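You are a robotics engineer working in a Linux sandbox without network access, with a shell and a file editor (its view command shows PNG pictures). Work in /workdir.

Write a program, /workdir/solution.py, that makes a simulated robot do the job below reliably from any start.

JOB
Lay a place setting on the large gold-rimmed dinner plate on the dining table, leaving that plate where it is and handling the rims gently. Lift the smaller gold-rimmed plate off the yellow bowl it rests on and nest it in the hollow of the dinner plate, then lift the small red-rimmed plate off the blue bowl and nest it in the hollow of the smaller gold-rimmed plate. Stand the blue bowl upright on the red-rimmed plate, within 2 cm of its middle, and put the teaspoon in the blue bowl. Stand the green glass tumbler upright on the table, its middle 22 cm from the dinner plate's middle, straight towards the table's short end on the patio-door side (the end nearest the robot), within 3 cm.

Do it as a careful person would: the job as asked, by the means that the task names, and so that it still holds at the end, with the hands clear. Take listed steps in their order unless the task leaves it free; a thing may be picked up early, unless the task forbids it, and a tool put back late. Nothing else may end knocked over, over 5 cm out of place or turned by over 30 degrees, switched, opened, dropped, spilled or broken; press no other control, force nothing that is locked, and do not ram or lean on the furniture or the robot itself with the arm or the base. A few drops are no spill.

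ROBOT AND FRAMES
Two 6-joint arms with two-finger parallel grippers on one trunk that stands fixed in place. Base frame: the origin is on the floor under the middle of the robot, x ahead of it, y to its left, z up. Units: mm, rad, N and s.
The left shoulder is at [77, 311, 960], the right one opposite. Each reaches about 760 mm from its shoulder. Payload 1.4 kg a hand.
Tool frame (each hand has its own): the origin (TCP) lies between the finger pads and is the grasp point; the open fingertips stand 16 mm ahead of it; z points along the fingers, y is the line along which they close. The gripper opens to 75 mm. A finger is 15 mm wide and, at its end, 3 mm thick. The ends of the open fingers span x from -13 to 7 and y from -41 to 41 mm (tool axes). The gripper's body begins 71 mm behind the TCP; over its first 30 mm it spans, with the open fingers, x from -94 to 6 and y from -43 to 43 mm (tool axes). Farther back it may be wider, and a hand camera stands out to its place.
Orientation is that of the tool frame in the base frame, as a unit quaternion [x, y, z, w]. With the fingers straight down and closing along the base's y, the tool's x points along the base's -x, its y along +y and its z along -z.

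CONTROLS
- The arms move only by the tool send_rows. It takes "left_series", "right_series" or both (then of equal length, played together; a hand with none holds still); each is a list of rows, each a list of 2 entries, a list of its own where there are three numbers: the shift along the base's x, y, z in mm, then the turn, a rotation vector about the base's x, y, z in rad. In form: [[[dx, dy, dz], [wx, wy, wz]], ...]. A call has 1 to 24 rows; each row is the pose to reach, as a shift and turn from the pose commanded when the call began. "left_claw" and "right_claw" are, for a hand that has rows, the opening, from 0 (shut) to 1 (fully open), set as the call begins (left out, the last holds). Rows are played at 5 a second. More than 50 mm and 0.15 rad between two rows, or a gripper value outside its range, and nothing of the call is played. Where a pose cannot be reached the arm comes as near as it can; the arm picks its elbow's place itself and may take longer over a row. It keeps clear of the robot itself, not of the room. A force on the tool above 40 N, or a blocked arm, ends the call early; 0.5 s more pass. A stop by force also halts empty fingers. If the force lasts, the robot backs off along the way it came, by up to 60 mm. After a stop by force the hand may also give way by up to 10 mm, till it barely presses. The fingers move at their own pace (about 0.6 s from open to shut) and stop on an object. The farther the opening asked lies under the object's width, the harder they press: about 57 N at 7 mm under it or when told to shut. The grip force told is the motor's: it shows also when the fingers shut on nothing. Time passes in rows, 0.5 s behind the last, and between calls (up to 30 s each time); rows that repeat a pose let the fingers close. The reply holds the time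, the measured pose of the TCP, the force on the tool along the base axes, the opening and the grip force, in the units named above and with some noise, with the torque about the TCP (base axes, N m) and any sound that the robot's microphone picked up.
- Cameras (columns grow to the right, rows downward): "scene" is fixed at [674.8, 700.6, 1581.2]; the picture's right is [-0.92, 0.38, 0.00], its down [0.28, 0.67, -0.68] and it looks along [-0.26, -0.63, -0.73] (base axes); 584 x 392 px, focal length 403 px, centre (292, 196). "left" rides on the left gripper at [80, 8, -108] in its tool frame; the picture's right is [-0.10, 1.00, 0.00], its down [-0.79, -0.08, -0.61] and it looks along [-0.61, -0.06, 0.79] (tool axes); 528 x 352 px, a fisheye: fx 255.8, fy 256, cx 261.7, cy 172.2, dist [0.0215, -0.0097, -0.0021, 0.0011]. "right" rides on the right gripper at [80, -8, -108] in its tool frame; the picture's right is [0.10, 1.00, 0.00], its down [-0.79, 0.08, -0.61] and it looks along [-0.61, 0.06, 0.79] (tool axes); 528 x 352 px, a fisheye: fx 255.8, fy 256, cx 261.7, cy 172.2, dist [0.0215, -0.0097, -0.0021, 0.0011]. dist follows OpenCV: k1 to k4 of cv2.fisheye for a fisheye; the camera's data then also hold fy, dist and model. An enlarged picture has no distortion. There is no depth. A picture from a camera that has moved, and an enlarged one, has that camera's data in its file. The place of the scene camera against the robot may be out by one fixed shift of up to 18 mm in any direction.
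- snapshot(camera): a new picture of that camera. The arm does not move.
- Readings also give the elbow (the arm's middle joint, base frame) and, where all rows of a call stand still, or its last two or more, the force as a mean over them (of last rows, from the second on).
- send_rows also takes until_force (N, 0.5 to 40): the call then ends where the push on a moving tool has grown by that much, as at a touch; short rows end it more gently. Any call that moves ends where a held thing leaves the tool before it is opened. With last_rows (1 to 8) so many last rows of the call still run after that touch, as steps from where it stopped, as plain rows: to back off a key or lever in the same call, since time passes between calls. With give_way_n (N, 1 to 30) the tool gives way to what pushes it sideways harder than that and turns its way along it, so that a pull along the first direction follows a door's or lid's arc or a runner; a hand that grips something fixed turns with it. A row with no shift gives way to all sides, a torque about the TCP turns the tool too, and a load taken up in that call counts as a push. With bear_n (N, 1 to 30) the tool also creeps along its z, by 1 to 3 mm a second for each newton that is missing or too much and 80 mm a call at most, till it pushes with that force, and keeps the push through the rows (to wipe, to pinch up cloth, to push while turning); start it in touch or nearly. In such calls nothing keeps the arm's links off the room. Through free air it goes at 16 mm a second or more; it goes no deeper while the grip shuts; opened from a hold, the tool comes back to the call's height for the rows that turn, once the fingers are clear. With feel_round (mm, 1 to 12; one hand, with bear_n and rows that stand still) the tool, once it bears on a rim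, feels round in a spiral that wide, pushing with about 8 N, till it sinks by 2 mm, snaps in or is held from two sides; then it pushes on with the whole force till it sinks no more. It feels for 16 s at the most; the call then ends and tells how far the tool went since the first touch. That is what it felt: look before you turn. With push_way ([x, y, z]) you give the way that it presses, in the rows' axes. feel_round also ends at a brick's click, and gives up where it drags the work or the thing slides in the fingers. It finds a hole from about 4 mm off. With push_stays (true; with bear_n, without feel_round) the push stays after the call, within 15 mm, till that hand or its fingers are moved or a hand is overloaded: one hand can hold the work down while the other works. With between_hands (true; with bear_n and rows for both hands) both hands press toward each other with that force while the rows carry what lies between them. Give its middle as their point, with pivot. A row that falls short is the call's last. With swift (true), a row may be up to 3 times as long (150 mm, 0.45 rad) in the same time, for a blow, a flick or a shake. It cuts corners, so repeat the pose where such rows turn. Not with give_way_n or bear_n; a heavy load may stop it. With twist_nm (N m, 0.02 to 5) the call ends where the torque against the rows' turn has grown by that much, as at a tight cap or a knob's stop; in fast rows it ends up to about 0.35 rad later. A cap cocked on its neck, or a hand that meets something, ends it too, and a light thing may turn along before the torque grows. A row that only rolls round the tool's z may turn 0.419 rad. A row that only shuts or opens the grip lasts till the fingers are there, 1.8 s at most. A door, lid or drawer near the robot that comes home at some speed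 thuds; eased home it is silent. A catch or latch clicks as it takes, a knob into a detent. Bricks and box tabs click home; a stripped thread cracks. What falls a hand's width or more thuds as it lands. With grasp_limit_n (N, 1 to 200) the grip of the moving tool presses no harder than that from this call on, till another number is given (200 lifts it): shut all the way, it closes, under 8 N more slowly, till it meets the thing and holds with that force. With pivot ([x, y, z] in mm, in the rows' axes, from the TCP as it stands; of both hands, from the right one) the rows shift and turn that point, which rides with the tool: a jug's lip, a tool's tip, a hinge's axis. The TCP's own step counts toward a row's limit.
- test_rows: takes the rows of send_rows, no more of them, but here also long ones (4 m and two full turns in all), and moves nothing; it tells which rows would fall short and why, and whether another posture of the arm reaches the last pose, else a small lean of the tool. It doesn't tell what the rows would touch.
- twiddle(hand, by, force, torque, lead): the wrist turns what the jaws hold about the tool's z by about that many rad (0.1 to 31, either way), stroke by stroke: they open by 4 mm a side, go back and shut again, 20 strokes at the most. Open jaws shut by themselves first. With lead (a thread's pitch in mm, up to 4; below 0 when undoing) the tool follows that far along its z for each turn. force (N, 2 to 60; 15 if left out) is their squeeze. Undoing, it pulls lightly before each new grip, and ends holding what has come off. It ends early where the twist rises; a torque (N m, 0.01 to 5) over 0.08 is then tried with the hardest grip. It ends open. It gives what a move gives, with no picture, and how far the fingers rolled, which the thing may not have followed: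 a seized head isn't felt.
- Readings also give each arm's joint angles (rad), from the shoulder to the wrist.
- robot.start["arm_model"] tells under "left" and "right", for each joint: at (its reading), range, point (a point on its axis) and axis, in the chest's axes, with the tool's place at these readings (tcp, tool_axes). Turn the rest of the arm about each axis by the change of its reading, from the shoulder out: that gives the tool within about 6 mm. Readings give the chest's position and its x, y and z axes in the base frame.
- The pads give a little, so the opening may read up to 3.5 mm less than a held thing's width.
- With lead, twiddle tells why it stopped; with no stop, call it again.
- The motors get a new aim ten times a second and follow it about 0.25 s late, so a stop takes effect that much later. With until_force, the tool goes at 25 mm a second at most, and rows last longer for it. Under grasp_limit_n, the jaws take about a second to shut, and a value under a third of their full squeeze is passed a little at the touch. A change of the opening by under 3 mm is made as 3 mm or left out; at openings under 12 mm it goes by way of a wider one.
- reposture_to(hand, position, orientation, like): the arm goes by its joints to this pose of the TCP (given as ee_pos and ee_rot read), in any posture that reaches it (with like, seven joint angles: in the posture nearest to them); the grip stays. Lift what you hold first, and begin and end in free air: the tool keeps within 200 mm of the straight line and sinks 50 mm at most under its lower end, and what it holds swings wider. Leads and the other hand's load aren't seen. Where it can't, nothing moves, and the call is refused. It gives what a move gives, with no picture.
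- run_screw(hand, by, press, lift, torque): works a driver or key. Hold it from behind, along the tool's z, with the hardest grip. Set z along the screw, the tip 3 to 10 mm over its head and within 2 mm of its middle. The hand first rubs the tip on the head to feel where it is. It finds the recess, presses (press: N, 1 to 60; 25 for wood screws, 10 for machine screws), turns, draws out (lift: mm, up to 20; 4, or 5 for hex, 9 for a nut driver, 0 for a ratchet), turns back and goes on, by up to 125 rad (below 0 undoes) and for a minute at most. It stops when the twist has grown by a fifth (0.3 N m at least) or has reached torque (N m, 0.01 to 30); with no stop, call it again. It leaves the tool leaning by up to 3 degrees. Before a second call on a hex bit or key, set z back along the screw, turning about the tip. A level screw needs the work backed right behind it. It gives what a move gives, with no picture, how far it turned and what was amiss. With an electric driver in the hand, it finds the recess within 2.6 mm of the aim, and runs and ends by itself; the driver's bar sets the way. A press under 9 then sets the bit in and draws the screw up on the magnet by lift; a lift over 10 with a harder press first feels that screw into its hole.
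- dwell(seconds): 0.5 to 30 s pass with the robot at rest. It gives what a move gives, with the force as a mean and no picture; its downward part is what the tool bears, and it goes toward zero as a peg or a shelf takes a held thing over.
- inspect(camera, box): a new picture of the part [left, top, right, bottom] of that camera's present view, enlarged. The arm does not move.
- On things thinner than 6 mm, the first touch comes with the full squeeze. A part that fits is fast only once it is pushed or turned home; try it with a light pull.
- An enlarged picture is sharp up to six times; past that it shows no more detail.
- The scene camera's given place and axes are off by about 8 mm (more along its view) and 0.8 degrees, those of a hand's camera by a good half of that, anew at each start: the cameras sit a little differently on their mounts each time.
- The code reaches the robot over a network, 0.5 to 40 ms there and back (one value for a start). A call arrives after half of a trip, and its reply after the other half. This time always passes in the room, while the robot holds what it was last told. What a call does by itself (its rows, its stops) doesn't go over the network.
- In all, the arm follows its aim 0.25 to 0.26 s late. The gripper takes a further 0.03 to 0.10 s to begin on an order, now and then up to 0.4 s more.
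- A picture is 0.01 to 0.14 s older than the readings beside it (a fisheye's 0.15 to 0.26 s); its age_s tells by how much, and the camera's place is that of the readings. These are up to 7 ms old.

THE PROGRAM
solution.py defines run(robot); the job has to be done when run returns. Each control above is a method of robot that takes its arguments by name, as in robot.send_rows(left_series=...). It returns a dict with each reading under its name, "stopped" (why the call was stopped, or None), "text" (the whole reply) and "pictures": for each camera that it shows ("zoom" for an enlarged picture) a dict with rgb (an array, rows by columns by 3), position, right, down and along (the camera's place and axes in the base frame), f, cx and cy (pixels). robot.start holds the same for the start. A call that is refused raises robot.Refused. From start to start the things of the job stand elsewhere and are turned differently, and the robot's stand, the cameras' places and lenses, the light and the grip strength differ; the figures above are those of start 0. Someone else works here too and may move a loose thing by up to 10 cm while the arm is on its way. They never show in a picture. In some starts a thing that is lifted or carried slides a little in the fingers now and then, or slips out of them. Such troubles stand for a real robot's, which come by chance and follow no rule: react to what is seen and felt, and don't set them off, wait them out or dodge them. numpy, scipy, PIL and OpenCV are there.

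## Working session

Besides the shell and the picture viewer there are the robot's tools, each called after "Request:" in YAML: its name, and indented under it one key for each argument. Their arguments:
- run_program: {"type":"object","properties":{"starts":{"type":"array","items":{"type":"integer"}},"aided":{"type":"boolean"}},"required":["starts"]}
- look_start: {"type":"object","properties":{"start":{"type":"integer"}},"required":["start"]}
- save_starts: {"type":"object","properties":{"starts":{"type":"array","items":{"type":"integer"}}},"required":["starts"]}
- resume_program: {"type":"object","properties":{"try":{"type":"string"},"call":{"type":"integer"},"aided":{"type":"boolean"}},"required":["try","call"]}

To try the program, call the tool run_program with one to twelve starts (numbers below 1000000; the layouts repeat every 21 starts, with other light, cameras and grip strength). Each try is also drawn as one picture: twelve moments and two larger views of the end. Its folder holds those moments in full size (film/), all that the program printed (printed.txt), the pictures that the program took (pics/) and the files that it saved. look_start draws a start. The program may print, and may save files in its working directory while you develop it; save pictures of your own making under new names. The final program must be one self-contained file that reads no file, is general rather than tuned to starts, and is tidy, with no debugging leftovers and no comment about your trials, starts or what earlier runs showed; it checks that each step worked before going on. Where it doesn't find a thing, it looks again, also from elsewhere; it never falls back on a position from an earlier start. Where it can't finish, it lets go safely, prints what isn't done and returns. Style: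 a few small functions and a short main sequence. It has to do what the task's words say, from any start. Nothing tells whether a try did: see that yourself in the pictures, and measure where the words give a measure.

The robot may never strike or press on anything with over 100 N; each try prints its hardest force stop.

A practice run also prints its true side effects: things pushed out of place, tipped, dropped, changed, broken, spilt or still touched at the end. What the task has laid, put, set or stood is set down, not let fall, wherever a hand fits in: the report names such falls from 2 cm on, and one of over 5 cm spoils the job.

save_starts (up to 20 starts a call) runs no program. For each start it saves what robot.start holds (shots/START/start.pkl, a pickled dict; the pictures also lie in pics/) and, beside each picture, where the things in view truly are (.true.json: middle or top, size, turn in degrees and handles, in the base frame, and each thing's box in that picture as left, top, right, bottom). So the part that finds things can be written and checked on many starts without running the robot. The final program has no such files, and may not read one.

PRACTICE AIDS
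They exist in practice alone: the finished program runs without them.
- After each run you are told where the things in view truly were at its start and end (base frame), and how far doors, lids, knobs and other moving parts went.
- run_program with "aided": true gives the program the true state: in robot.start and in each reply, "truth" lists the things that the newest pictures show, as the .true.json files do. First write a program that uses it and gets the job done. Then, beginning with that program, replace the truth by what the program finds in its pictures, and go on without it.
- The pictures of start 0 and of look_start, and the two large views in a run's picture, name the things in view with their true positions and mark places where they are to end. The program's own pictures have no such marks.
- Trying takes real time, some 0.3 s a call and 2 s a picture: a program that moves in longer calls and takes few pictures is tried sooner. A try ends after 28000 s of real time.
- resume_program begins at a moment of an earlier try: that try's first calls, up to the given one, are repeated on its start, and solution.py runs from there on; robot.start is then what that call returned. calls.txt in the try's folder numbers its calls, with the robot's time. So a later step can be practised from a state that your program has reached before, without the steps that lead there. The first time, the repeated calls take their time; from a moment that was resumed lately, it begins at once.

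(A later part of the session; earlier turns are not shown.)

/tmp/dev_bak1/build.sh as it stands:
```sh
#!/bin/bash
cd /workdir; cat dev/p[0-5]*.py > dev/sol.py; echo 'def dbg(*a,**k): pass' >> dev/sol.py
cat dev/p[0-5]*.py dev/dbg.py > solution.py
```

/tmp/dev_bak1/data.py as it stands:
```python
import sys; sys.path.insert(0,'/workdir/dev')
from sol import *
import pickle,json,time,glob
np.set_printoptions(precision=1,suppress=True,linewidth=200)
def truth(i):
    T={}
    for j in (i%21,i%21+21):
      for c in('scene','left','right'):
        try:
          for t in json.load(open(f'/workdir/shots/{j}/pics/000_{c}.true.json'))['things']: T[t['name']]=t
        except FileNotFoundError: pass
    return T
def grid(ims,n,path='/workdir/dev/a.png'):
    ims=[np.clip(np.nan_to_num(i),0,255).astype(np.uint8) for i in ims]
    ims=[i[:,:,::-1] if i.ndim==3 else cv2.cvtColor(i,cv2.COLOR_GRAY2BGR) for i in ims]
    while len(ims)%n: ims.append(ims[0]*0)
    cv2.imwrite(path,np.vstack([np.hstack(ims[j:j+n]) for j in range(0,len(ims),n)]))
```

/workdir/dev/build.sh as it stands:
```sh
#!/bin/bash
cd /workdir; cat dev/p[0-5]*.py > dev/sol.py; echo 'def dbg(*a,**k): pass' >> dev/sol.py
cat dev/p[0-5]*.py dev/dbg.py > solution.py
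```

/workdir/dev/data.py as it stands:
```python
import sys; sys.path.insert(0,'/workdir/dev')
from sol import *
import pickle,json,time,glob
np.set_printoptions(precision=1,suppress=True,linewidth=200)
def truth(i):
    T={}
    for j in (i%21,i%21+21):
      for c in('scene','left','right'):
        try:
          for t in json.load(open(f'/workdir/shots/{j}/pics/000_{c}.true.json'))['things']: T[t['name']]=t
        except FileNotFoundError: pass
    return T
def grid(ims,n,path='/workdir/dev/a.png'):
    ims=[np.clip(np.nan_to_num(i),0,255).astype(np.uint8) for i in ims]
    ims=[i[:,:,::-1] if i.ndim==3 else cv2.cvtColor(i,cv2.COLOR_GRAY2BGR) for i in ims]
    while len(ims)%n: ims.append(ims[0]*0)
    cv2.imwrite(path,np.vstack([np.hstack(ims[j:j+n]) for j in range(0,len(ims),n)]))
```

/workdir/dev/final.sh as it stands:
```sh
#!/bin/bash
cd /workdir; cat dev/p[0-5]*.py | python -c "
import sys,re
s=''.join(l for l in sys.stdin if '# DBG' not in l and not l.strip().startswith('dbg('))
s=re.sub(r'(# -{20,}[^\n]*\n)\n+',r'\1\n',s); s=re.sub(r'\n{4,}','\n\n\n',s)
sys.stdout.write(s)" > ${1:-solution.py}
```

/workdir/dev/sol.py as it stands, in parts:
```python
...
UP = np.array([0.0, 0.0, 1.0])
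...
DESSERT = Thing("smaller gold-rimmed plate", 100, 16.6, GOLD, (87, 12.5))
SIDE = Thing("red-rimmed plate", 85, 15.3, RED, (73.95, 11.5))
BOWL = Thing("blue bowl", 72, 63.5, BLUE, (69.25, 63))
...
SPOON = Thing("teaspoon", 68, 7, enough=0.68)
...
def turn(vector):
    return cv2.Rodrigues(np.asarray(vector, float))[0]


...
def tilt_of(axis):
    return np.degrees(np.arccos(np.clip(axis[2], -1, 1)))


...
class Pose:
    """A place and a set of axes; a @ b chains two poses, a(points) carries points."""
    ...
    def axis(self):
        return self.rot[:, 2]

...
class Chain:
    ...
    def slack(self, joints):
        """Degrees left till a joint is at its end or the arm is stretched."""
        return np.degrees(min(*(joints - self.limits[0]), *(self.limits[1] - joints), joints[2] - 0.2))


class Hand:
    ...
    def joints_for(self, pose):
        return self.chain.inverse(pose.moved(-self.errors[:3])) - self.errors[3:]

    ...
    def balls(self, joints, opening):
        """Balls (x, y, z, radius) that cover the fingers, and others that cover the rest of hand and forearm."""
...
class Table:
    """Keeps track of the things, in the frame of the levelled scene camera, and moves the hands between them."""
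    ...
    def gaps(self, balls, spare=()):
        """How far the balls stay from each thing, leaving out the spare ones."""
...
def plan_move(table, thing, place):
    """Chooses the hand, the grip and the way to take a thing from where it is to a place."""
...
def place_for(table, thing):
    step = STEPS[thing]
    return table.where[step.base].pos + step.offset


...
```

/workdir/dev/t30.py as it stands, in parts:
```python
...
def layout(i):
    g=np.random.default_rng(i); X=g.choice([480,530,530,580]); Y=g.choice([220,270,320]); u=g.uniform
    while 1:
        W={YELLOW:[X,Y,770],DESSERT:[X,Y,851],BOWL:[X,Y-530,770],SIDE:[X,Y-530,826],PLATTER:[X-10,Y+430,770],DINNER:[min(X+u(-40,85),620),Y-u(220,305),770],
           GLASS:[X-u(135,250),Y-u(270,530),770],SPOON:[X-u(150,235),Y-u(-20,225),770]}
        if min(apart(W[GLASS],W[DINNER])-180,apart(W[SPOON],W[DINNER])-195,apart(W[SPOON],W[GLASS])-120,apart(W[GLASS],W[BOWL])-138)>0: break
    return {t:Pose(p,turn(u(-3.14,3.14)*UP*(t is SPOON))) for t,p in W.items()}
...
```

```bash
cd /workdir; cat > dev/bt.py <<'E'
import pickle,sys,numpy as np
np.set_printoptions(precision=1,suppress=True,linewidth=200)
log=pickle.load(open(f'/workdir/runs/{sys.argv[1]}/log.pkl','rb'))
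side=sys.argv[4] if len(sys.argv)>4 else 'left'
for i in range(int(sys.argv[2]),int(sys.argv[3])+1):
    n,kw,r=log[i-1]
    t={x['name']:x for x in r.get('truth',[])}
    def g(k):
        x=t.get(k); return None if x is None else ({a:b for a,b in x.items() if a in('middle','turn','tilt','turn_deg','tilt_deg')})
    print(i,n,np.array(r.get(side+'_ee_pos',[])),np.degrees(r.get(side+'_joint angles',[])),r.get(side+'_gripper_width'),g('blue cereal bowl'),g('teaspoon'))
E
python3 - <<'E'
import pickle
log=pickle.load(open('/workdir/runs/035_start209/log.pkl','rb'))
print(log[196][2].get('truth'))
E
python3 dev/bt.py 035_start209 186 203; grep -n "DBG\|dbg(" dev/p[0-5]*.py | cut -c1-230
```

```text
[{'name': 'gold rimmed dessert plate', 'centre': [603.0, -78.0, 782.0], 'size': [200.0, 200.0, 17.0], 'yaw': 158.0, 'tilt': 0, 'foot_top_z': [774.0, 791.0]}, {'name': 'gold rimmed dinner plate', 'centre': [604.0, -78.0, 781.0], 'size': [260.0, 260.0, 21.0], 'yaw': 180.0, 'tilt': 0, 'foot_top_z': [770.0, 791.0]}, {'name': 'holiday side plate', 'centre': [605.0, -77.0, 785.0], 'size': [170.0, 170.0, 15.0], 'yaw': 153.0, 'tilt': 0, 'foot_top_z': [778.0, 793.0]}, {'name': 'blue cereal bowl', 'centre': [606.0, -77.0, 813.0], 'size': [144.0, 144.0, 63.0], 'yaw': 179.0, 'tilt': 0, 'foot_top_z': [782.0, 845.0]}, {'name': 'green juice tumbler', 'centre': [331.0, -292.0, 813.0], 'size': [60.0, 60.0, 85.0], 'yaw': 136.0, 'tilt': 0, 'foot_top_z': [770.0, 856.0]}, {'name': 'teaspoon', 'centre': [607.0, -103.0, 828.0], 'size': [135.0, 26.0, 7.0], 'yaw': 71.0, 'tilt': 53, 'foot_top_z': [777.0, 879.0]}, {'name': 'yellow latte bowl', 'centre': [580.0, 220.0, 810.0], 'size': [130.0, 130.0, 81.0], 'yaw': -180.0, 'tilt': 0, 'foot_top_z': [770.0, 851.0]}, {'name': 'red ceramic tree', 'centre': [880.0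, 250.0, 880.0], 'size': [90.0, 90.0, 220.0], 'yaw': -180.0, 'tilt': 0, 'foot_top_z': [770.0, 990.0]}]
186 send_rows [436.  218.6 906.6] [  18.5   28.5    0.    85.4   71.    89.5 -101.9] 7.8 {'tilt': 0} {'tilt': 0}
187 snapshot [] [] None {'tilt': 0} {'tilt': 0}
188 send_rows [616.5 -80.7 887.7] [ 32.6  66.1   0.   36.5  30.7  70.8 -56.3] 7.8 {'tilt': 0} {'tilt': 53}
189 send_rows [616.2 -80.5 876.8] [ 32.8  66.4   0.   38.2  28.9  71.4 -56.2] 7.8 {'tilt': 0} {'tilt': 53}
190 snapshot [] [] None {'tilt': 0} {'tilt': 53}
191 inspect [] [] None {'tilt': 0} {'tilt': 53}
192 snapshot [] [] None {'tilt': 0} {'tilt': 53}
193 send_rows [618.1 -81.1 841.6] [ 32.8  67.5   0.   44.6  20.6  71.3 -56.1] 7.8 {'tilt': 0} {'tilt': 53}
194 snapshot [] [] None {'tilt': 0} {'tilt': 53}
195 send_rows [618.8 -81.2 824. ] [ 32.7  68.7   0.   46.5  17.3  71.3 -56.2] 7.8 {'tilt': 0} {'tilt': 54}
196 send_rows [620.3 -82.2 821.4] [ 32.7  69.8   0.   44.7  18.1  71.3 -56.2] 7.8 {'tilt': 0} {'tilt': 54}
197 send_rows [618.3 -82.9 816. ] [ 32.8  69.8   0.   45.9  17.   71.1 -56.2] 7.8 {'tilt': 0} {'tilt': 53}
198 snapshot [] [] None {'tilt': 0} {'tilt': 53}
199 send_rows [618.  -82.1 814. ] [ 32.8  69.6   0.   46.8  16.2  71.1 -56.2] 27.7 {'tilt': 0} {'tilt': 33}
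200 send_rows [592.6 -44.7 875.5] [ 30.8  52.6   0.   64.9  16.1  69.5 -57.4] 27.7 {'tilt': 0} {'tilt': 33}
201 snapshot [] [] None {'tilt': 0} {'tilt': 33}
202 send_rows [561.7 114.9 917.4] [ 18.7  35.4   0.   77.6  31.8  75.2 -41.2] 74.5 {'tilt': 0} {'tilt': 33}
203 send_rows [410.  293.3 976.6] [  0.3   8.4   0.   96.2  56.2  84.4 -15.6] 74.5 {'tilt': 0} {'tilt': 33}
dev/p2_vision.py:269:    dbg('find', thing.name, found.pose, found.seen, level=2)
dev/p3_hand.py:93:        dbg('learn', self.side, 'miss', miss[:3], np.degrees(miss[3:]), 'seen', sighting.seen, 'sd', np.sqrt(np.diag(noise))[:3], 'chi', miss @ weight @ miss, level=2)
dev/p3_hand.py:100:        dbg('errors', self.errors[:3], np.degrees(self.errors[3:]), level=3)
dev/p3_hand.py:143:            dbg('ANCHOR', self.aim.step_to(settled))
dev/p3_hand.py:154:        dbg('go', self.pose.step_to(goal)[0], np.degrees(self.pose.step_to(goal)[1]), self.force, self.width, level=3)
dev/p4_table.py:115:        dbg('platter', self.where[PLATTER])
dev/p4_table.py:132:            dbg('mount', hand.side, (given.inverse() @ mount).pos, seen)
dev/p5_task.py:157:def tr(tag, thing, hand):  # DBG
dev/p5_task.py:158:    key = {DESSERT: 'dessert', SIDE: 'side', BOWL: 'blue', SPOON: 'spoon', GLASS: 'tumbler'}[thing]  # DBG
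dev/p5_task.py:159:    t = [np.int64([*t['centre'], t['tilt'], t['yaw']]) for t in hand.robot.snapshot(camera='scene')['truth'] if key in t['name']] if 'truth' in hand.robot.start else ''  # DBG
dev/p5_task.py:160:    dbg(tag, key, *t, 'tip', hand.pose(TIP), 'pitch', tilt_of(hand.pose.axis) - 90, 'w', hand.width, 'F', hand.force)  # DBG
dev/p5_task.py:179:        dbg('PLAN', thing.name, hand.side, plan.cost, [(round(np.degrees(np.arctan2(q.axis[1], q.axis[0]))), round(tilt_of(q.axis) - 90)) for q in (plan.start @ plan.grip, plan.rest @ plan.grip)], plan.height)
dev/p5_task.py:216:    tr('at', thing, hand)  # DBG
dev/p5_task.py:219:    tr('shut', thing, hand)  # DBG
dev/p5_task.py:239:    dbg('held', expected, seen, 'tip', seen.inverse()(plan.hand.pose(TIP)) + [thing.radius, 0, -thing.height])
dev/p5_task.py:247:    tr('lift', thing, hand)  # DBG
dev/p5_task.py:253:        tr('over', thing, hand)  # DBG
dev/p5_task.py:269:    tr('low', thing, plan.hand)  # DBG
dev/p5_task.py:277:    tr('touch', plate, hand)  # DBG
dev/p5_task.py:282:    tr('flat', plate, hand)  # DBG
dev/p5_task.py:284:    tr('out', plate, hand)  # DBG
dev/p5_task.py:295:    tr('touch', thing, hand)  # DBG
dev/p5_task.py:298:    tr('out', thing, hand)  # DBG
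dev/p5_task.py:324:    dbg('RESULT', thing.name, pose.pos - place, tilt_of(pose.axis))
dev/p5_task.py:347:            dbg('SETBACK', setback)
```

```bash
cd /workdir; sed -i "s/return None if x is None else (.*/return None if x is None else np.int64([*x['centre'],x['tilt'],x['yaw']])/" dev/bt.py; python3 dev/bt.py 035_start209 192 203 | sed 's/\[[^]]*\] \[[^]]*\]//' ; grep -n "PLAN teasp\|touch spoon\|out spoon" runs/035_start188/dbg.txt;  a=$(grep "touch spoon" runs/035_start188/dbg.txt | awk '{print $1}'); python3 dev/bt.py 035_start188 $((a-6)) $((a+5)) | sed 's/\[[^]]*\] \[[^]]*\]//'; cat dev/t33.py
```

```text
192 snapshot  None [606 -77 813   0 179] [ 604 -100  888   53   72]
193 send_rows  7.8 [606 -77 813   0 179] [ 606 -102  854   53   71]
194 snapshot  None [606 -77 813   0 179] [ 606 -102  854   53   71]
195 send_rows  7.8 [606 -77 813   0 179] [ 607 -102  836   54   71]
196 send_rows  7.8 [606 -77 813   0 179] [ 608 -103  834   54   71]
197 send_rows  7.8 [606 -77 813   0 179] [ 607 -103  828   53   71]
198 snapshot  None [606 -77 813   0 179] [ 607 -103  828   53   71]
199 send_rows  27.7 [ 600  -73  813    0 -175] [605 -96 821  33  80]
200 send_rows  27.7 [ 597  -71  813    0 -175] [602 -95 821  33  80]
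201 snapshot  None [ 597  -71  813    0 -175] [602 -95 821  33  80]
202 send_rows  74.5 [ 597  -71  813    0 -175] [602 -95 821  33  80]
203 send_rows  74.5 [ 597  -71  813    0 -175] [602 -95 821  33  80]
170:168 PLAN teaspoon left 160.63 [(-116, 90), (-57, 37)] 899.16
205:204 touch spoon [ 609 -107  831   54   69] tip [626.  -86.9 822.6] pitch 36.14 w 7.70 F [ 1.  -1.1  0.3]
207:207 out spoon [607 -99 821  33  75] tip [601.4 -48.9 884.8] pitch 36.21 w 27.70 F [ 5.4 -4.2 -0.8]
198 snapshot  None [607 -78 813   0 180] [ 608 -104  854   54   70]
199 send_rows  7.7 [607 -78 813   0 180] [ 610 -105  836   54   69]
200 send_rows  7.7 [607 -78 813   0 180] [ 610 -105  836   54   69]
201 send_rows  7.7 [607 -78 813   0 180] [ 608 -106  830   54   70]
202 send_rows  7.7 [607 -78 813   0 180] [ 609 -107  833   54   69]
203 send_rows  7.7 [607 -78 813   0 180] [ 609 -107  831   54   69]
204 snapshot  None [607 -78 813   0 180] [ 609 -107  831   54   69]
205 send_rows  27.7 [ 604  -76  813    0 -178] [ 609 -100  821   33   75]
206 send_rows  27.7 [ 601  -75  813    0 -178] [607 -99 821  33  75]
207 snapshot  None [ 601  -75  813    0 -178] [607 -99 821  33  75]
208 send_rows  74.6 [ 601  -75  813    0 -178] [607 -99 821  33  75]
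209 send_rows  74.6 [ 601  -75  813    0 -178] [607 -99 821  33  75]
from data import *
import t30
def layout(i):
    if i>=21: return t30.layout(i)
    T=truth(i); c=lambda k:[t for n,t in T.items() if k in n][0]; P=lambda k,z=770:np.r_[c(k)['centre'][:2],z]
    Y=P('dessert')
    W={YELLOW:Y,PLATTER:Y+[-10,430,0],DINNER:P('dinner'),DESSERT:P('dessert',851),SIDE:P('side',826),BOWL:P('side'),GLASS:P('tumbler')}
    return {t:Pose(p) for t,p in W.items()}
def one(i):
    tb=Table(t30.Fake); tb.where=layout(i); o=[]
    tb.hands[0].errors[6]=np.radians(float(sys.argv[2]))
    for th in (DESSERT,SIDE):
        place=place_for(tb,th)
        try:
            p=plan_move(tb,th,place); j=np.degrees(p.hand.joints_for(landing(th,p.rest,p.grip))); k=np.degrees(p.hand.joints_for(p.start@p.grip))
            if min(j[2],k[2])<55: o.append(f'{th.name[:3]} {p.hand.side[0]} cost {p.cost:.0f} elbow {k[2]:.0f}>{j[2]:.0f} side {j[4]:.0f}')
        except Setback: o.append('NONE')
        tb.where[th]=Pose(place)
    return f'{i}: {o}\n' if o else ''
if __name__=='__main__':
    import multiprocessing as mp
    with mp.Pool() as P: print(*P.map(one,eval(sys.argv[1])),sep='')
```

```bash
cd /workdir; bash dev/build.sh; bash dev/final.sh; cat dev/t30.py | head -60; cat > dev/t34.py <<'E'
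from data import *
import t30,t33
def setup(i):
    tb=Table(t30.Fake); tb.where=t33.layout(i)
    if i<21:
        T=truth(i); s=T['teaspoon']; tb.where[SPOON]=Pose([*s['centre'][:2],770],turn(np.radians(s['yaw'])*UP))
    for th in (DESSERT,SIDE,BOWL): tb.where[th]=Pose(place_for(tb,th))
    return tb
def one(i):
    tb=setup(i)
    tb.hands[0].errors[6]=np.radians(float(sys.argv[2]))
    try: p=plan_move(tb,SPOON,place_for(tb,SPOON))
    except Setback: return f'{i} NONE'
    tool=p.rest@p.grip; j=p.hand.joints_for(tool); o=[]
    for op in (28,16):
        f,b=p.hand.balls(j,op); names=[t for t in tb.where if t is not SPOON]
        g=dict(zip([t.name[:4] for t in names],np.round(tb.gaps(f,[SPOON])))); o.append(g['blue'])
    gb={k:v for k,v in zip([t.name[:4] for t in names],np.round(tb.gaps(b,[SPOON])).tolist()) if v<30}
    hd=lambda q:(round(np.degrees(np.arctan2(q.axis[1], q.axis[0]))), round(tilt_of(q.axis) - 90))
    return f"{i} {p.hand.side[0]} cost {p.cost:.0f} {hd(p.start@p.grip)} {hd(tool)} ytilt {np.degrees(np.arcsin(tool.rot[2,1])):.0f} head z {p.rest([60,0,0])[2]-place_for(tb,SPOON)[2]:.0f} finger gap {o[0]:.0f}/{o[1]:.0f} body {gb} slack {p.hand.chain.slack(j):.0f} elbow {np.degrees(j[2]):.0f}"
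if __name__=='__main__':
    import multiprocessing as mp
    with mp.Pool() as P: print(*P.map(one,eval(sys.argv[1])),sep='\n')
E
cd dev; python3 t34.py "range(21)" 0; python3 t34.py "[20]" -3.5; python3 t34.py "[20]" 3.5
```

```text
from data import *
class Fake:
    start=pickle.load(open(f'/workdir/shots/0/start.pkl','rb'))
def layout(i):
    g=np.random.default_rng(i); X=g.choice([480,530,530,580]); Y=g.choice([220,270,320]); u=g.uniform
    while 1:
        W={YELLOW:[X,Y,770],DESSERT:[X,Y,851],BOWL:[X,Y-530,770],SIDE:[X,Y-530,826],PLATTER:[X-10,Y+430,770],DINNER:[min(X+u(-40,85),620),Y-u(220,305),770],
           GLASS:[X-u(135,250),Y-u(270,530),770],SPOON:[X-u(150,235),Y-u(-20,225),770]}
        if min(apart(W[GLASS],W[DINNER])-180,apart(W[SPOON],W[DINNER])-195,apart(W[SPOON],W[GLASS])-120,apart(W[GLASS],W[BOWL])-138)>0: break
    return {t:Pose(p,turn(u(-3.14,3.14)*UP*(t is SPOON))) for t,p in W.items()}
def one(i):
    tb=Table(Fake); tb.where=layout(i); o=[]
    for k,th in enumerate(STEPS):
        place=place_for(tb,th)
        if str(k) in sys.argv[1]:
            try: p=plan_move(tb,th,place); o.append((int(p.cost),int(p.rest([60,0,0])[2]-place[2])) if th is SPOON else int(p.cost))
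            except Setback: o.append('NONE')
        tb.where[th]=Pose(place)
    return f'{i}:'+','.join(map(str,o)).replace(' ','')
if __name__=='__main__':
    import multiprocessing as mp
    with mp.Pool() as P: print(*P.map(one,eval(sys.argv[2])))
0 l cost 83 (-21, 50) (-35, 59) ytilt -30 head z 5 finger gap 6/9 body {'blue': 20.0} slack 28 elbow 41
1 l cost 38 (51, 70) (-52, 64) ytilt 15 head z 2 finger gap 23/27 body {} slack 31 elbow 44
2 l cost 49 (-80, 80) (-60, 41) ytilt 0 head z 0 finger gap 16/18 body {'dinn': 27.0, 'blue': 11.0} slack 31 elbow 43
3 l cost 28 (102, 80) (-100, 61) ytilt 0 head z 0 finger gap 36/40 body {'blue': 26.0} slack 28 elbow 61
4 l cost 82 (-68, 50) (-15, 59) ytilt 30 head z 5 finger gap 6/9 body {'blue': 20.0} slack 30 elbow 42
5 l cost 23 (99, 80) (-70, 61) ytilt 0 head z 0 finger gap 36/40 body {'blue': 26.0} slack 40 elbow 70
6 l cost 20 (-114, 80) (-10, 61) ytilt 0 head z 0 finger gap 36/40 body {'blue': 26.0} slack 34 elbow 48
7 l cost 50 (25, 80) (-10, 41) ytilt 0 head z 0 finger gap 16/18 body {'dinn': 27.0, 'blue': 11.0} slack 33 elbow 44
8 l cost 58 (57, 80) (20, 41) ytilt 0 head z 0 finger gap 16/18 body {'dinn': 27.0, 'blue': 11.0} slack 34 elbow 46
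9 l cost 34 (120, 80) (-23, 56) ytilt 15 head z 2 finger gap 23/27 body {'blue': 24.0} slack 30 elbow 41
10 l cost 50 (-61, 80) (-60, 41) ytilt 0 head z 0 finger gap 16/18 body {'dinn': 27.0, 'blue': 11.0} slack 65 elbow 77
11 l cost 22 (-97, 80) (10, 61) ytilt 0 head z 0 finger gap 36/40 body {'blue': 26.0} slack 30 elbow 52
12 l cost 55 (174, 80) (-10, 61) ytilt 0 head z 0 finger gap 36/40 body {'blue': 26.0} slack 44 elbow 67
13 l cost 38 (-72, 50) (-30, 75) ytilt 15 head z 2 finger gap 21/25 body {} slack 26 elbow 59
14 l cost 45 (-177, 80) (-10, 61) ytilt 0 head z 0 finger gap 36/40 body {'blue': 26.0} slack 28 elbow 39
15 l cost 51 (34, 60) (40, 81) ytilt 0 head z 0 finger gap 21/21 body {} slack 13 elbow 76
16 l cost 17 (-85, 80) (0, 61) ytilt 0 head z 0 finger gap 36/40 body {'blue': 26.0} slack 35 elbow 49
17 l cost 69 (-1, 60) (-7, 71) ytilt 15 head z 2 finger gap 11/12 body {'blue': 27.0} slack 22 elbow 53
18 l cost 19 (-78, 80) (0, 61) ytilt 0 head z 0 finger gap 36/40 body {'blue': 26.0} slack 33 elbow 46
19 l cost 41 (-151, 80) (20, 61) ytilt 0 head z 0 finger gap 36/40 body {'blue': 26.0} slack 28 elbow 45
20 l cost 89 (-116, 80) (-40, 41) ytilt 0 head z 0 finger gap 16/18 body {'dinn': 27.0, 'blue': 11.0} slack 21 elbow 33
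20 l cost 99 (64, 80) (-48, 44) ytilt 30 head z 5 finger gap 5/11 body {'blue': 12.0} slack 21 elbow 33
20 l cost 77 (-116, 80) (-40, 41) ytilt 0 head z 0 finger gap 16/18 body {'dinn': 27.0, 'blue': 11.0} slack 21 elbow 33
```

```bash
cd /workdir; python3 -c "
from PIL import Image
fs=['runs/034_start209/pics/171_zoom.png','runs/034_start209/pics/194_zoom.png','runs/034_start209/pics/195_left.png','runs/034_start209/pics/213_zoom.png']
W=Image.new('RGB',(2*584,2*392))
for k,f in enumerate(fs): W.paste(Image.open(f).convert('RGB'),((k%2)*584,(k//2)*392))
W.save('/tmp/m.png')"
```

```text
(no output)
```

View /tmp/m.png

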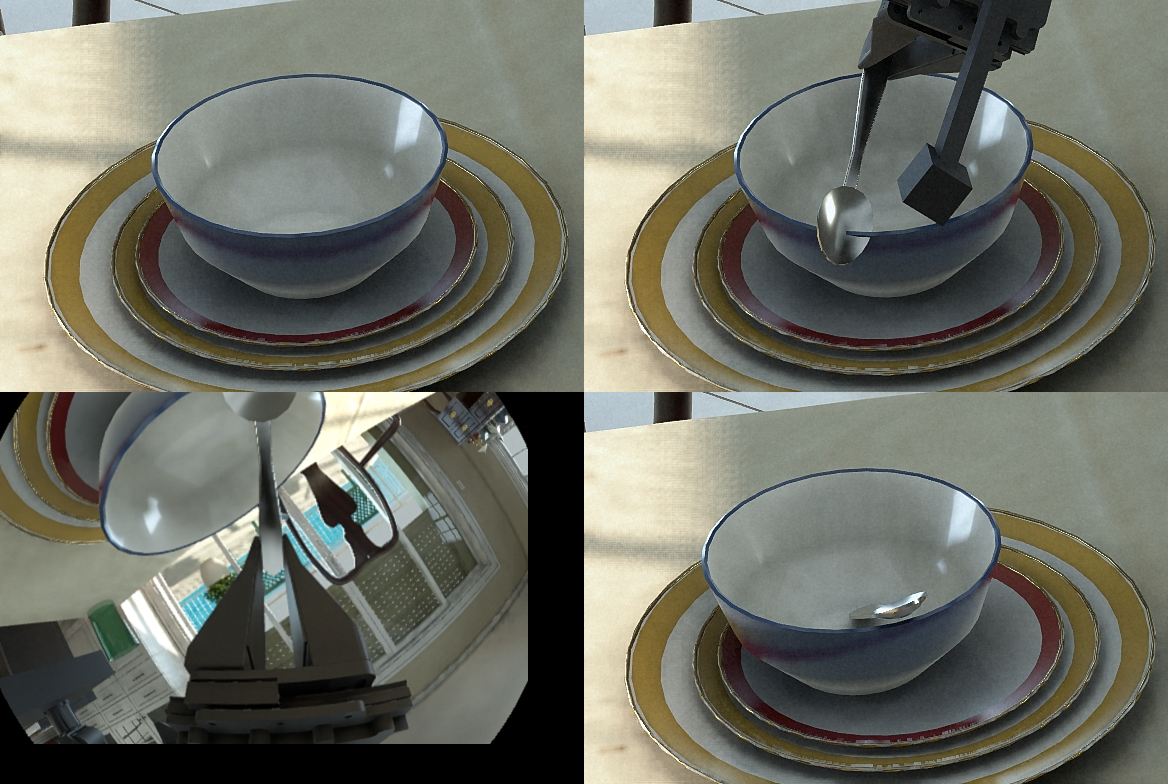

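```bash
cd /workdir; ls runs/035_start209/pics | grep left.png | tr '\n' ' '; ls runs/033_start188/pics | grep left.png | tr '\n' ' '; python3 -c "
from PIL import Image
import glob
a=sorted(glob.glob('runs/035_start209/pics/*_left.png'))[-1]
b=sorted(glob.glob('runs/033_start188/pics/*_left.png'))[-1]
fs=['runs/034_start209/pics/168_zoom.png','runs/034_start209/pics/175_left.png','runs/034_start209/pics/177_zoom.png','runs/034_start209/pics/195_left.png',a,b]
W=Image.new('RGB',(3*540,2*370))
for k,f in enumerate(fs): W.paste(Image.open(f).convert('RGB'),((k%3)*540,(k//3)*370))
W.save('/tmp/m.png')"
```

```text
000_left.png 016_left.png 020_left.png 049_left.png 188_left.png 209_left.png 000_left.png 016_left.png 020_left.png 025_left.png 029_left.png 058_left.png 185_left.png 203_left.png 
```

View /tmp/m.png

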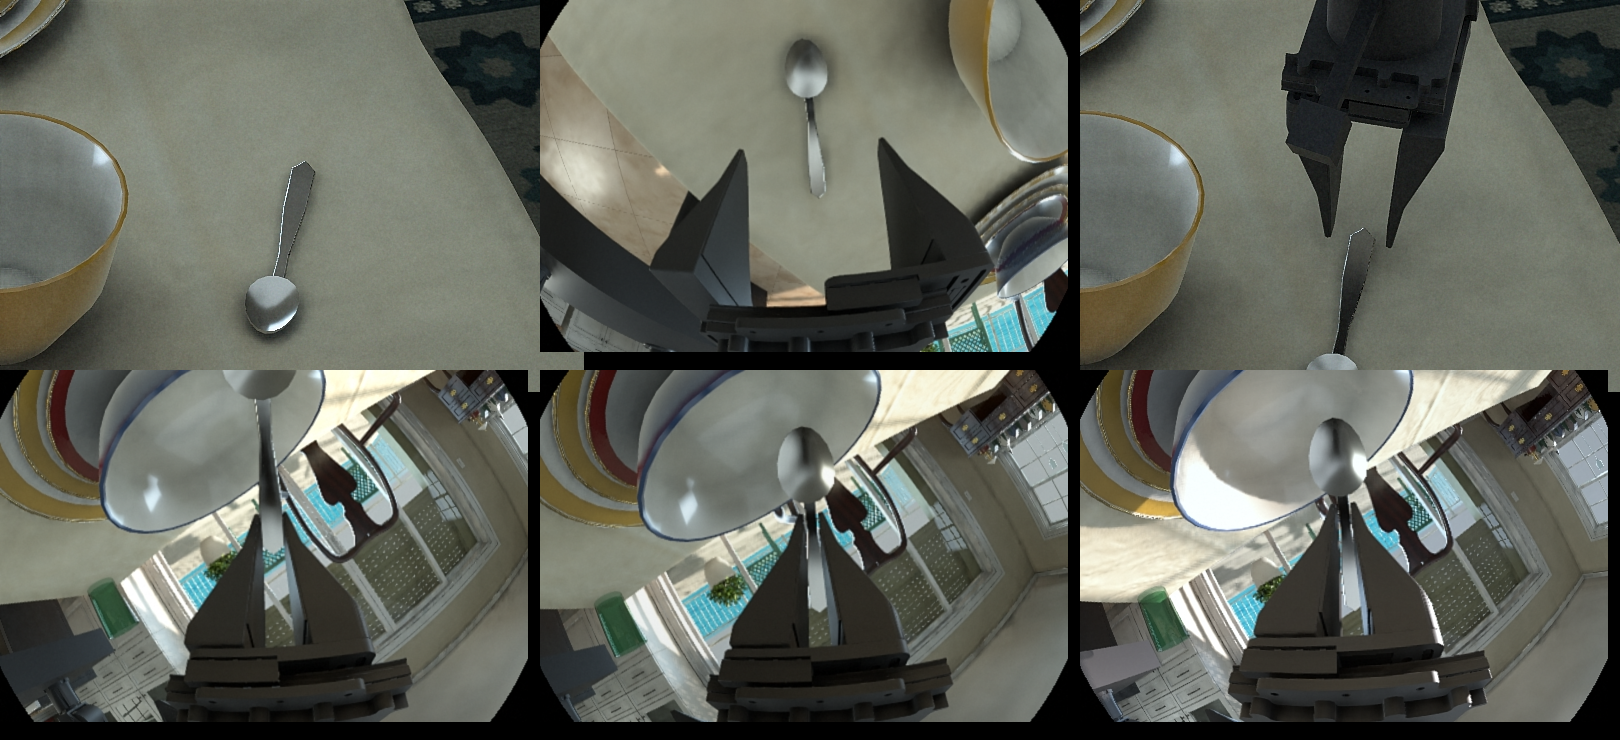

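```bash
cd /workdir; python3 -c "
from PIL import Image
import glob
fs=['runs/035_start209/pics/188_left.png','runs/034_start209/pics/175_left.png','runs/034_start209/pics/178_zoom.png','runs/034_start209/pics/179_zoom.png']
fs+=sorted(glob.glob('runs/035_start209/pics/19[0-3]_zoom.png'))[:2]
W=Image.new('RGB',(3*540,2*370))
for k,f in enumerate(fs): W.paste(Image.open(f).convert('RGB'),((k%3)*540,(k//3)*370))
W.save('/tmp/m.png')"; sed -n 140,165p runs/034_start209/calls.txt | tr '\n' ';'; cat runs/034_start209/pics/179_zoom.json; cat dev/data.py; cat dev/moved.py; cat dev/hid.py
```

```text
140 194.4 s inspect;141 194.6 s inspect;142 194.8 s inspect;143 201.7 s inspect;144 202.0 s inspect;145 202.2 s inspect;146 208.3 s send_rows;147 212.4 s send_rows;148 212.5 s snapshot;149 214.0 s send_rows;150 214.0 s inspect;151 214.3 s inspect;152 215.8 s inspect;153 217.3 s send_rows;154 218.2 s send_rows;155 219.2 s send_rows;156 220.1 s send_rows;157 221.1 s send_rows;158 222.4 s send_rows;159 223.7 s send_rows;160 225.1 s send_rows;161 228.0 s send_rows;162 232.3 s send_rows;163 233.3 s send_rows;164 234.5 s send_rows;165 235.4 s send_rows;{"position": [704.3, 977.4, 1541.0], "right": [-0.9726, 0.2325, 0.0], "down": [0.1206, 0.5046, -0.8549], "along": [-0.1988, -0.8314, -0.5189], "f": 1972.8, "cx": 105.2, "cy": -227.1, "age_s": 0.043}import sys; sys.path.insert(0,'/workdir/dev')
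from sol import *
import pickle,json,time,glob
np.set_printoptions(precision=1,suppress=True,linewidth=200)
def truth(i):
    T={}
    for j in (i%21,i%21+21):
      for c in('scene','left','right'):
        try:
          for t in json.load(open(f'/workdir/shots/{j}/pics/000_{c}.true.json'))['things']: T[t['name']]=t
        except FileNotFoundError: pass
    return T
def grid(ims,n,path='/workdir/dev/a.png'):
    ims=[np.clip(np.nan_to_num(i),0,255).astype(np.uint8) for i in ims]
    ims=[i[:,:,::-1] if i.ndim==3 else cv2.cvtColor(i,cv2.COLOR_GRAY2BGR) for i in ims]
    while len(ims)%n: ims.append(ims[0]*0)
    cv2.imwrite(path,np.vstack([np.hstack(ims[j:j+n]) for j in range(0,len(ims),n)]))

_plan_move, _done = plan_move, set()
def plan_move(table, thing, place):
    if thing not in _done:
        _done.add(thing)
        g = np.random.default_rng(int(abs(table.scene.camera.pos[0]) * 100) + len(_done))
        mate = {DESSERT: YELLOW, SIDE: BOWL}.get(thing)
        for _ in range(200):
            a = g.uniform(0, 6.283); d = g.uniform(25, 100) * np.array([np.cos(a), np.sin(a), 0]); p = table.where[thing].pos + d
            if p[0] > 250 and all(apart(p, q.pos) > thing.radius + t.radius + 5 for t, q in table.where.items() if t not in (thing, mate)):
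                for t in (thing, mate):
                    if t: table.where[t] = table.where[t].moved(d)
                print('fake', thing.name, d); break
    return _plan_move(table, thing, place)
import sys,glob,re,collections,numpy as np
S=collections.defaultdict(list); H=collections.defaultdict(list)
for run in sorted(sum((glob.glob('runs/'+a+'*') for a in sys.argv[1:]),[])):
    try: L=open(run+'/dbg.txt').read().split('\n')
    except: continue
    cur=None; plans=collections.defaultdict(list); lastfind={}
    for l in L:
        m=re.match(r'\s*(\d+)\s+find (.*?) \[(.*?)\]/.* (\S+)$',l)
        if m:
            lastfind[m[2]]=np.array(m[3].split(),float)
            if cur==m[2]: seq.append(float(m[4]))
        m=re.match(r'\s*(\d+) PLAN (.*?) (left|right)',l)
        if m: cur=m[2]; seq=[]; plans[cur].append((int(m[1]),lastfind.get(cur)))
        if cur and ' learn ' in l: H[cur].append(seq[-1]); seq=[]
        if cur and re.match(r'\s*\d+ at ',l): S[cur].append(seq[-1] if seq else -1); cur=None
    for k,v in plans.items():
        if len(v)>1: print(run[5:],k,[(a[0],int(np.linalg.norm(a[1]-b[1]))) for a,b in zip(v[1:],v)], 'Setback' in open(run+'/printed.txt').read())
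for k in S: print(k,'scene',np.sort(S[k])[:25],len(S[k]),'\n  hand',np.sort(H[k])[:20])
```

View /tmp/m.png

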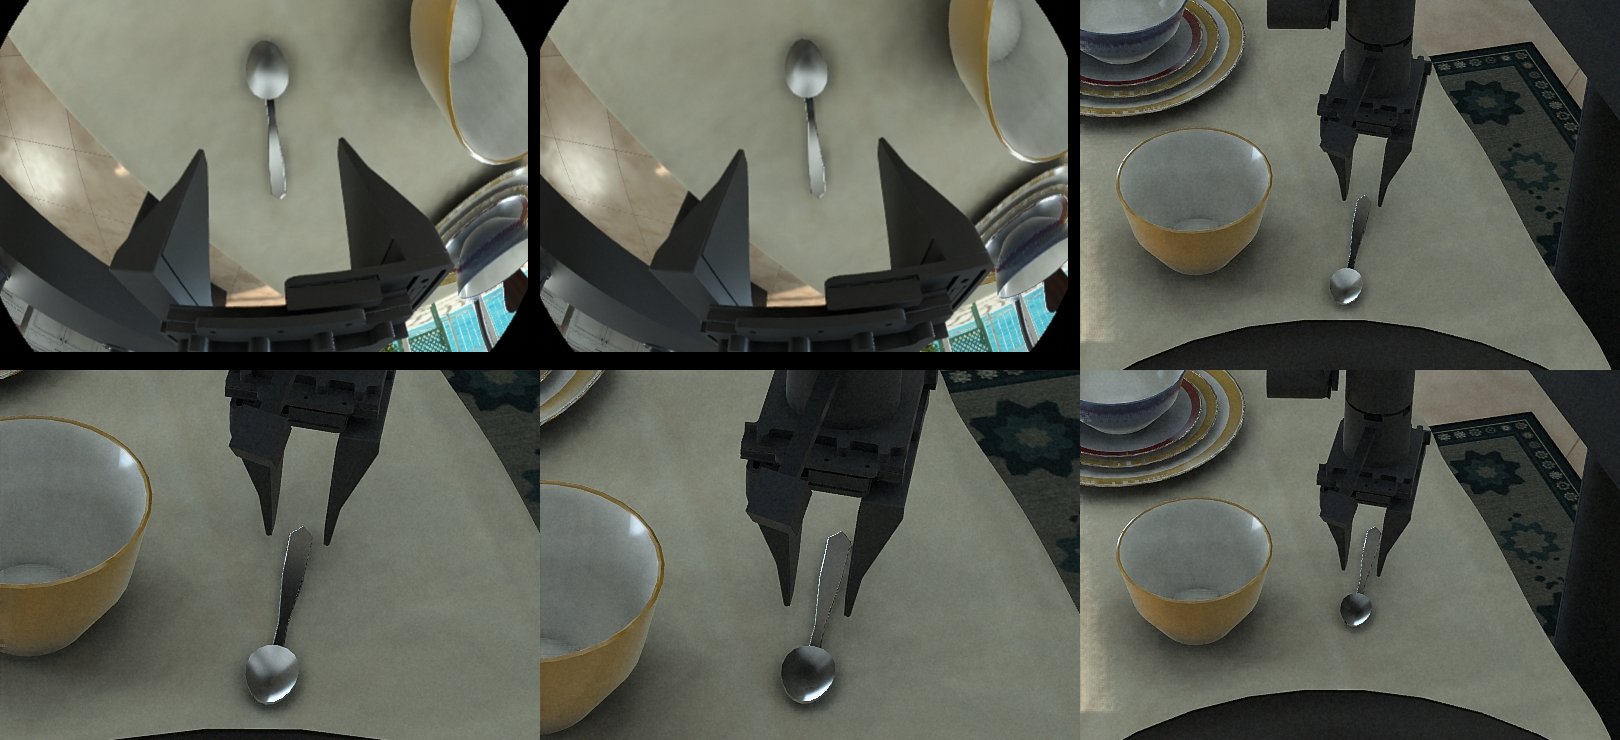

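```bash
cd /workdir; python3 dev/hid.py 022 023 024 025 026 027 028 031 032 035; for k in spoon blue tumbler side dessert; do for t in shut over; do echo -n "$t $k: "; cat runs/0{2[2-9],3}*/dbg.txt 2>/dev/null | grep " $t $k" | sed 's/.* w \([0-9.]*\) .*/\1/' | sort -n | uniq -c | awk '{printf "%s×%s ",$2,$1}'; echo; done; done; cat dev/replay.py | head -40
```

```text
022_start120 teaspoon [(182, 89)] False
022_start121 teaspoon [(157, 80)] False
022_start122 teaspoon [(226, 95)] True
022_start123 teaspoon [(172, 84)] False
022_start125 blue bowl [(284, 244), (326, 11)] False
022_start126 teaspoon [(171, 49)] False
023_start135 teaspoon [(179, 9)] True
023_start136 teaspoon [(167, 21)] True
023_start137 teaspoon [(168, 70), (197, 4), (224, 4), (251, 3)] True
023_start139 teaspoon [(155, 57)] False
023_start146 teaspoon [(196, 0), (234, 1), (267, 2), (300, 7), (335, 5), (368, 76), (383, 76), (416, 0), (454, 1), (489, 1), (504, 2), (537, 3), (575, 0), (608, 5), (648, 0), (686, 5), (731, 2), (756, 1), (789, 1), (804, 1)] True
025_start125 teaspoon [(246, 9), (281, 6)] True
025_start141 teaspoon [(178, 2)] True
025_start146 teaspoon [(255, 18)] True
026_start145 teaspoon [(175, 25), (215, 88)] True
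026_start150 teaspoon [(155, 81)] False
026_start151 teaspoon [(192, 93)] False
026_start154 blue bowl [(130, 30)] True
027_start164 teaspoon [(179, 63)] False
027_start168 red-rimmed plate [(114, 7)] True
028_start177 blue bowl [(127, 10)] True
028_start179 teaspoon [(163, 95)] False
smaller gold-rimmed plate scene [0.69 0.72 0.73 0.81 0.82 0.82 0.92 0.96 1.   1.   1.   1.   1.   1.
 1.   1.   1.   1.   1.   1.   1.   1.   1.   1.   1.  ] 72 
  hand [0.7  0.72 0.75 0.76 0.76 0.77 0.81 0.82 0.84 0.85 0.86 0.86 0.86 0.87
 0.87 0.88 0.88 0.88 0.88 0.88]
red-rimmed plate scene [0.61 0.66 0.68 0.72 0.72 0.73 0.74 0.74 0.78 0.79 0.8  0.82 0.83 0.85
 0.86 0.96 0.99 1.   1.   1.   1.   1.   1.   1.   1.  ] 73 
  hand [0.53 0.53 0.57 0.57 0.57 0.66 0.68 0.69 0.7  0.71 0.71 0.72 0.72 0.73
 0.73 0.73 0.74 0.74 0.76 0.79]
blue bowl scene [0.1  0.55 0.56 0.57 0.57 0.71 0.77 0.84 0.9  0.9  0.91 0.91 0.92 0.93
 0.93 0.93 0.93 0.93 0.93 0.93 0.93 0.93 0.93 0.94 0.94] 76 
  hand [0.56 0.58 0.6  0.6  0.62 0.63 0.66 0.66 0.66 0.66 0.67 0.68 0.68 0.69
 0.69 0.69 0.69 0.7  0.72 0.72]
teaspoon scene [0.32 0.34 0.34 0.34 0.36 0.36 0.37 0.38 0.38 0.4  0.41 0.41 0.41 0.43
 0.43 0.43 0.43 0.43 0.44 0.45 0.45 0.49 0.49 0.5  0.51] 85 
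  hand [0.54 0.54 0.56 0.61 0.64 0.64 0.65 0.66 0.66 0.66 0.69 0.69 0.69 0.69
 0.69 0.69 0.7  0.7  0.7  0.7 ]
green tumbler scene [0.09 0.12 0.14 0.53 0.57 0.59 0.6  0.62 0.65 0.65 0.66 0.66 0.68 0.68
 0.69 0.7  0.72 0.72 0.72 0.74 0.76 0.79 0.81 0.81 0.82] 72 
  hand [0.55 0.56 0.57 0.57 0.59 0.61 0.61 0.61 0.61 0.62 0.62 0.62 0.62 0.64
 0.64 0.64 0.64 0.65 0.66 0.66]
shut spoon: 0.00×11 6.90×1 7.00×9 7.20×1 7.30×3 7.40×7 7.50×5 7.60×13 7.70×16 7.80×15 7.90×2 8.00×3 8.10×4 
over spoon: 6.90×1 7.00×9 7.20×1 7.30×4 7.40×4 7.50×5 7.60×13 7.70×16 7.80×14 7.90×2 8.00×3 8.10×3 
shut blue: 2.40×2 2.50×6 2.60×13 2.70×8 3.00×1 3.10×1 3.20×1 3.30×1 3.40×1 3.60×1 3.80×2 4.10×1 4.30×1 4.40×1 4.50×1 4.70×1 4.80×1 4.90×1 5.00×1 5.20×1 5.30×1 5.50×2 5.60×1 5.70×1 5.80×1 5.90×1 6.30×1 6.50×1 6.60×2 6.70×1 6.80×2 7.00×4 7.10×1 7.40×3 7.70×1 8.00×2 8.10×3 8.20×2 8.40×4 8.60×1 17.20×1 
over blue: 2.30×1 2.40×2 2.50×8 2.60×13 2.70×8 2.90×1 3.00×1 3.10×1 3.20×1 3.30×1 3.70×1 3.80×2 4.10×1 4.30×1 4.40×1 4.50×1 4.70×1 4.90×1 5.00×1 5.20×1 5.30×2 5.50×2 5.70×1 5.80×1 6.30×1 6.50×1 6.60×2 6.70×2 6.80×1 7.00×5 7.40×2 7.50×1 7.70×1 8.00×2 8.10×3 8.20×1 8.40×4 
shut tumbler: 51.90×1 52.20×1 52.30×1 52.40×3 52.50×1 52.60×3 52.80×3 52.90×1 53.10×2 53.20×3 53.30×2 53.60×2 53.80×3 53.90×1 54.00×1 54.20×1 54.50×1 54.60×1 54.70×1 54.80×1 54.90×2 55.00×4 55.20×1 55.30×3 55.40×3 55.50×2 55.60×1 55.70×4 55.80×1 55.90×3 56.00×5 56.10×4 56.20×5 56.30×5 56.60×1 56.80×1 
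over tumbler: 51.30×1 51.90×1 52.30×1 52.40×4 52.50×1 52.60×3 52.80×3 53.10×2 53.20×3 53.30×2 53.40×1 53.60×2 53.80×2 53.90×1 54.00×1 54.20×1 54.50×1 54.60×2 54.70×1 54.80×1 54.90×2 55.00×6 55.20×2 55.30×3 55.40×2 55.50×1 55.70×4 55.80×1 55.90×3 56.00×5 56.10×4 56.20×4 56.30×4 56.50×1 57.30×2 
shut side: 2.30×2 2.40×8 2.50×9 2.60×11 2.70×3 2.80×4 2.90×4 3.00×5 3.10×5 3.20×7 3.30×2 3.40×6 3.50×4 3.60×1 3.70×1 3.80×4 3.90×3 
over side: 2.30×1 2.40×9 2.50×8 2.60×11 2.70×3 2.80×6 2.90×3 3.00×4 3.10×4 3.20×7 3.30×2 3.40×7 3.50×3 3.60×1 3.70×2 3.80×4 3.90×3 
shut dessert: 2.60×5 2.70×10 2.80×22 2.90×28 3.00×4 3.80×1 4.00×2 4.10×2 4.20×1 4.30×3 
over dessert: 2.60×5 2.70×11 2.80×19 2.90×23 3.00×4 3.10×4 3.30×1 3.40×2 3.50×1 3.60×1 3.80×1 4.00×2 4.10×1 4.20×1 4.30×2 
# replay a logged run through its own solution.py, recording every find() call
import sys,pickle,glob,os,types,io,contextlib,numpy as np
from multiprocessing import Pool
def one(run):
    out=run+'/finds.pkl'
    if os.path.exists(out): return run,'have'
    log=pickle.load(open(run+'/log.pkl','rb'))
    m=types.ModuleType('m'); exec(compile(open(run+'/solution.py').read(),'s','exec'),m.__dict__)
    class R:
        start=log[0][2]; i=0
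        class Refused(Exception): pass
        def __getattr__(s,name):
            def call(**kw):
                R.i+=1
                assert log[R.i][0]==name,(R.i,name,log[R.i][0])
                return log[R.i][2]
            return call
    rec=[];tab=[]
    f0,i0=m.find,m.Table.__init__
    def init(s,r): i0(s,r); tab.append(s)
    m.Table.__init__=init
    P=lambda p:(p.pos,p.rot)
    def find(view,thing,around,reach,doubt,*a):
        r=f0(view,thing,around,reach,doubt,*a)
        j=R.i
        while not any(p['rgb'].shape==view.rgb.shape and np.array_equal(p['rgb'],view.rgb) for p in log[j][2]['pictures'].values()): j-=1
        rec.append(dict(i=j,thing=thing.name,cam=P(view.camera),around=P(around),reach=reach,doubt=doubt,found=r and (P(r.pose),r.seen),where={t.name:P(p) for t,p in tab[0].where.items()}))
        return r
    m.find=find
    try:
        with contextlib.redirect_stdout(io.StringIO()): m._run(R())
        st='ok'
    except (AssertionError,IndexError) as e: st=repr(e)
    pickle.dump(rec,open(out,'wb')); return run,st,R.i,len(log)
if __name__=='__main__':
    with Pool(os.cpu_count()) as p:
        for r in p.imap(one,sorted(sum((glob.glob('runs/'+a+'*') for a in sys.argv[1:]),[]))): print(*r,end='; ')
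```

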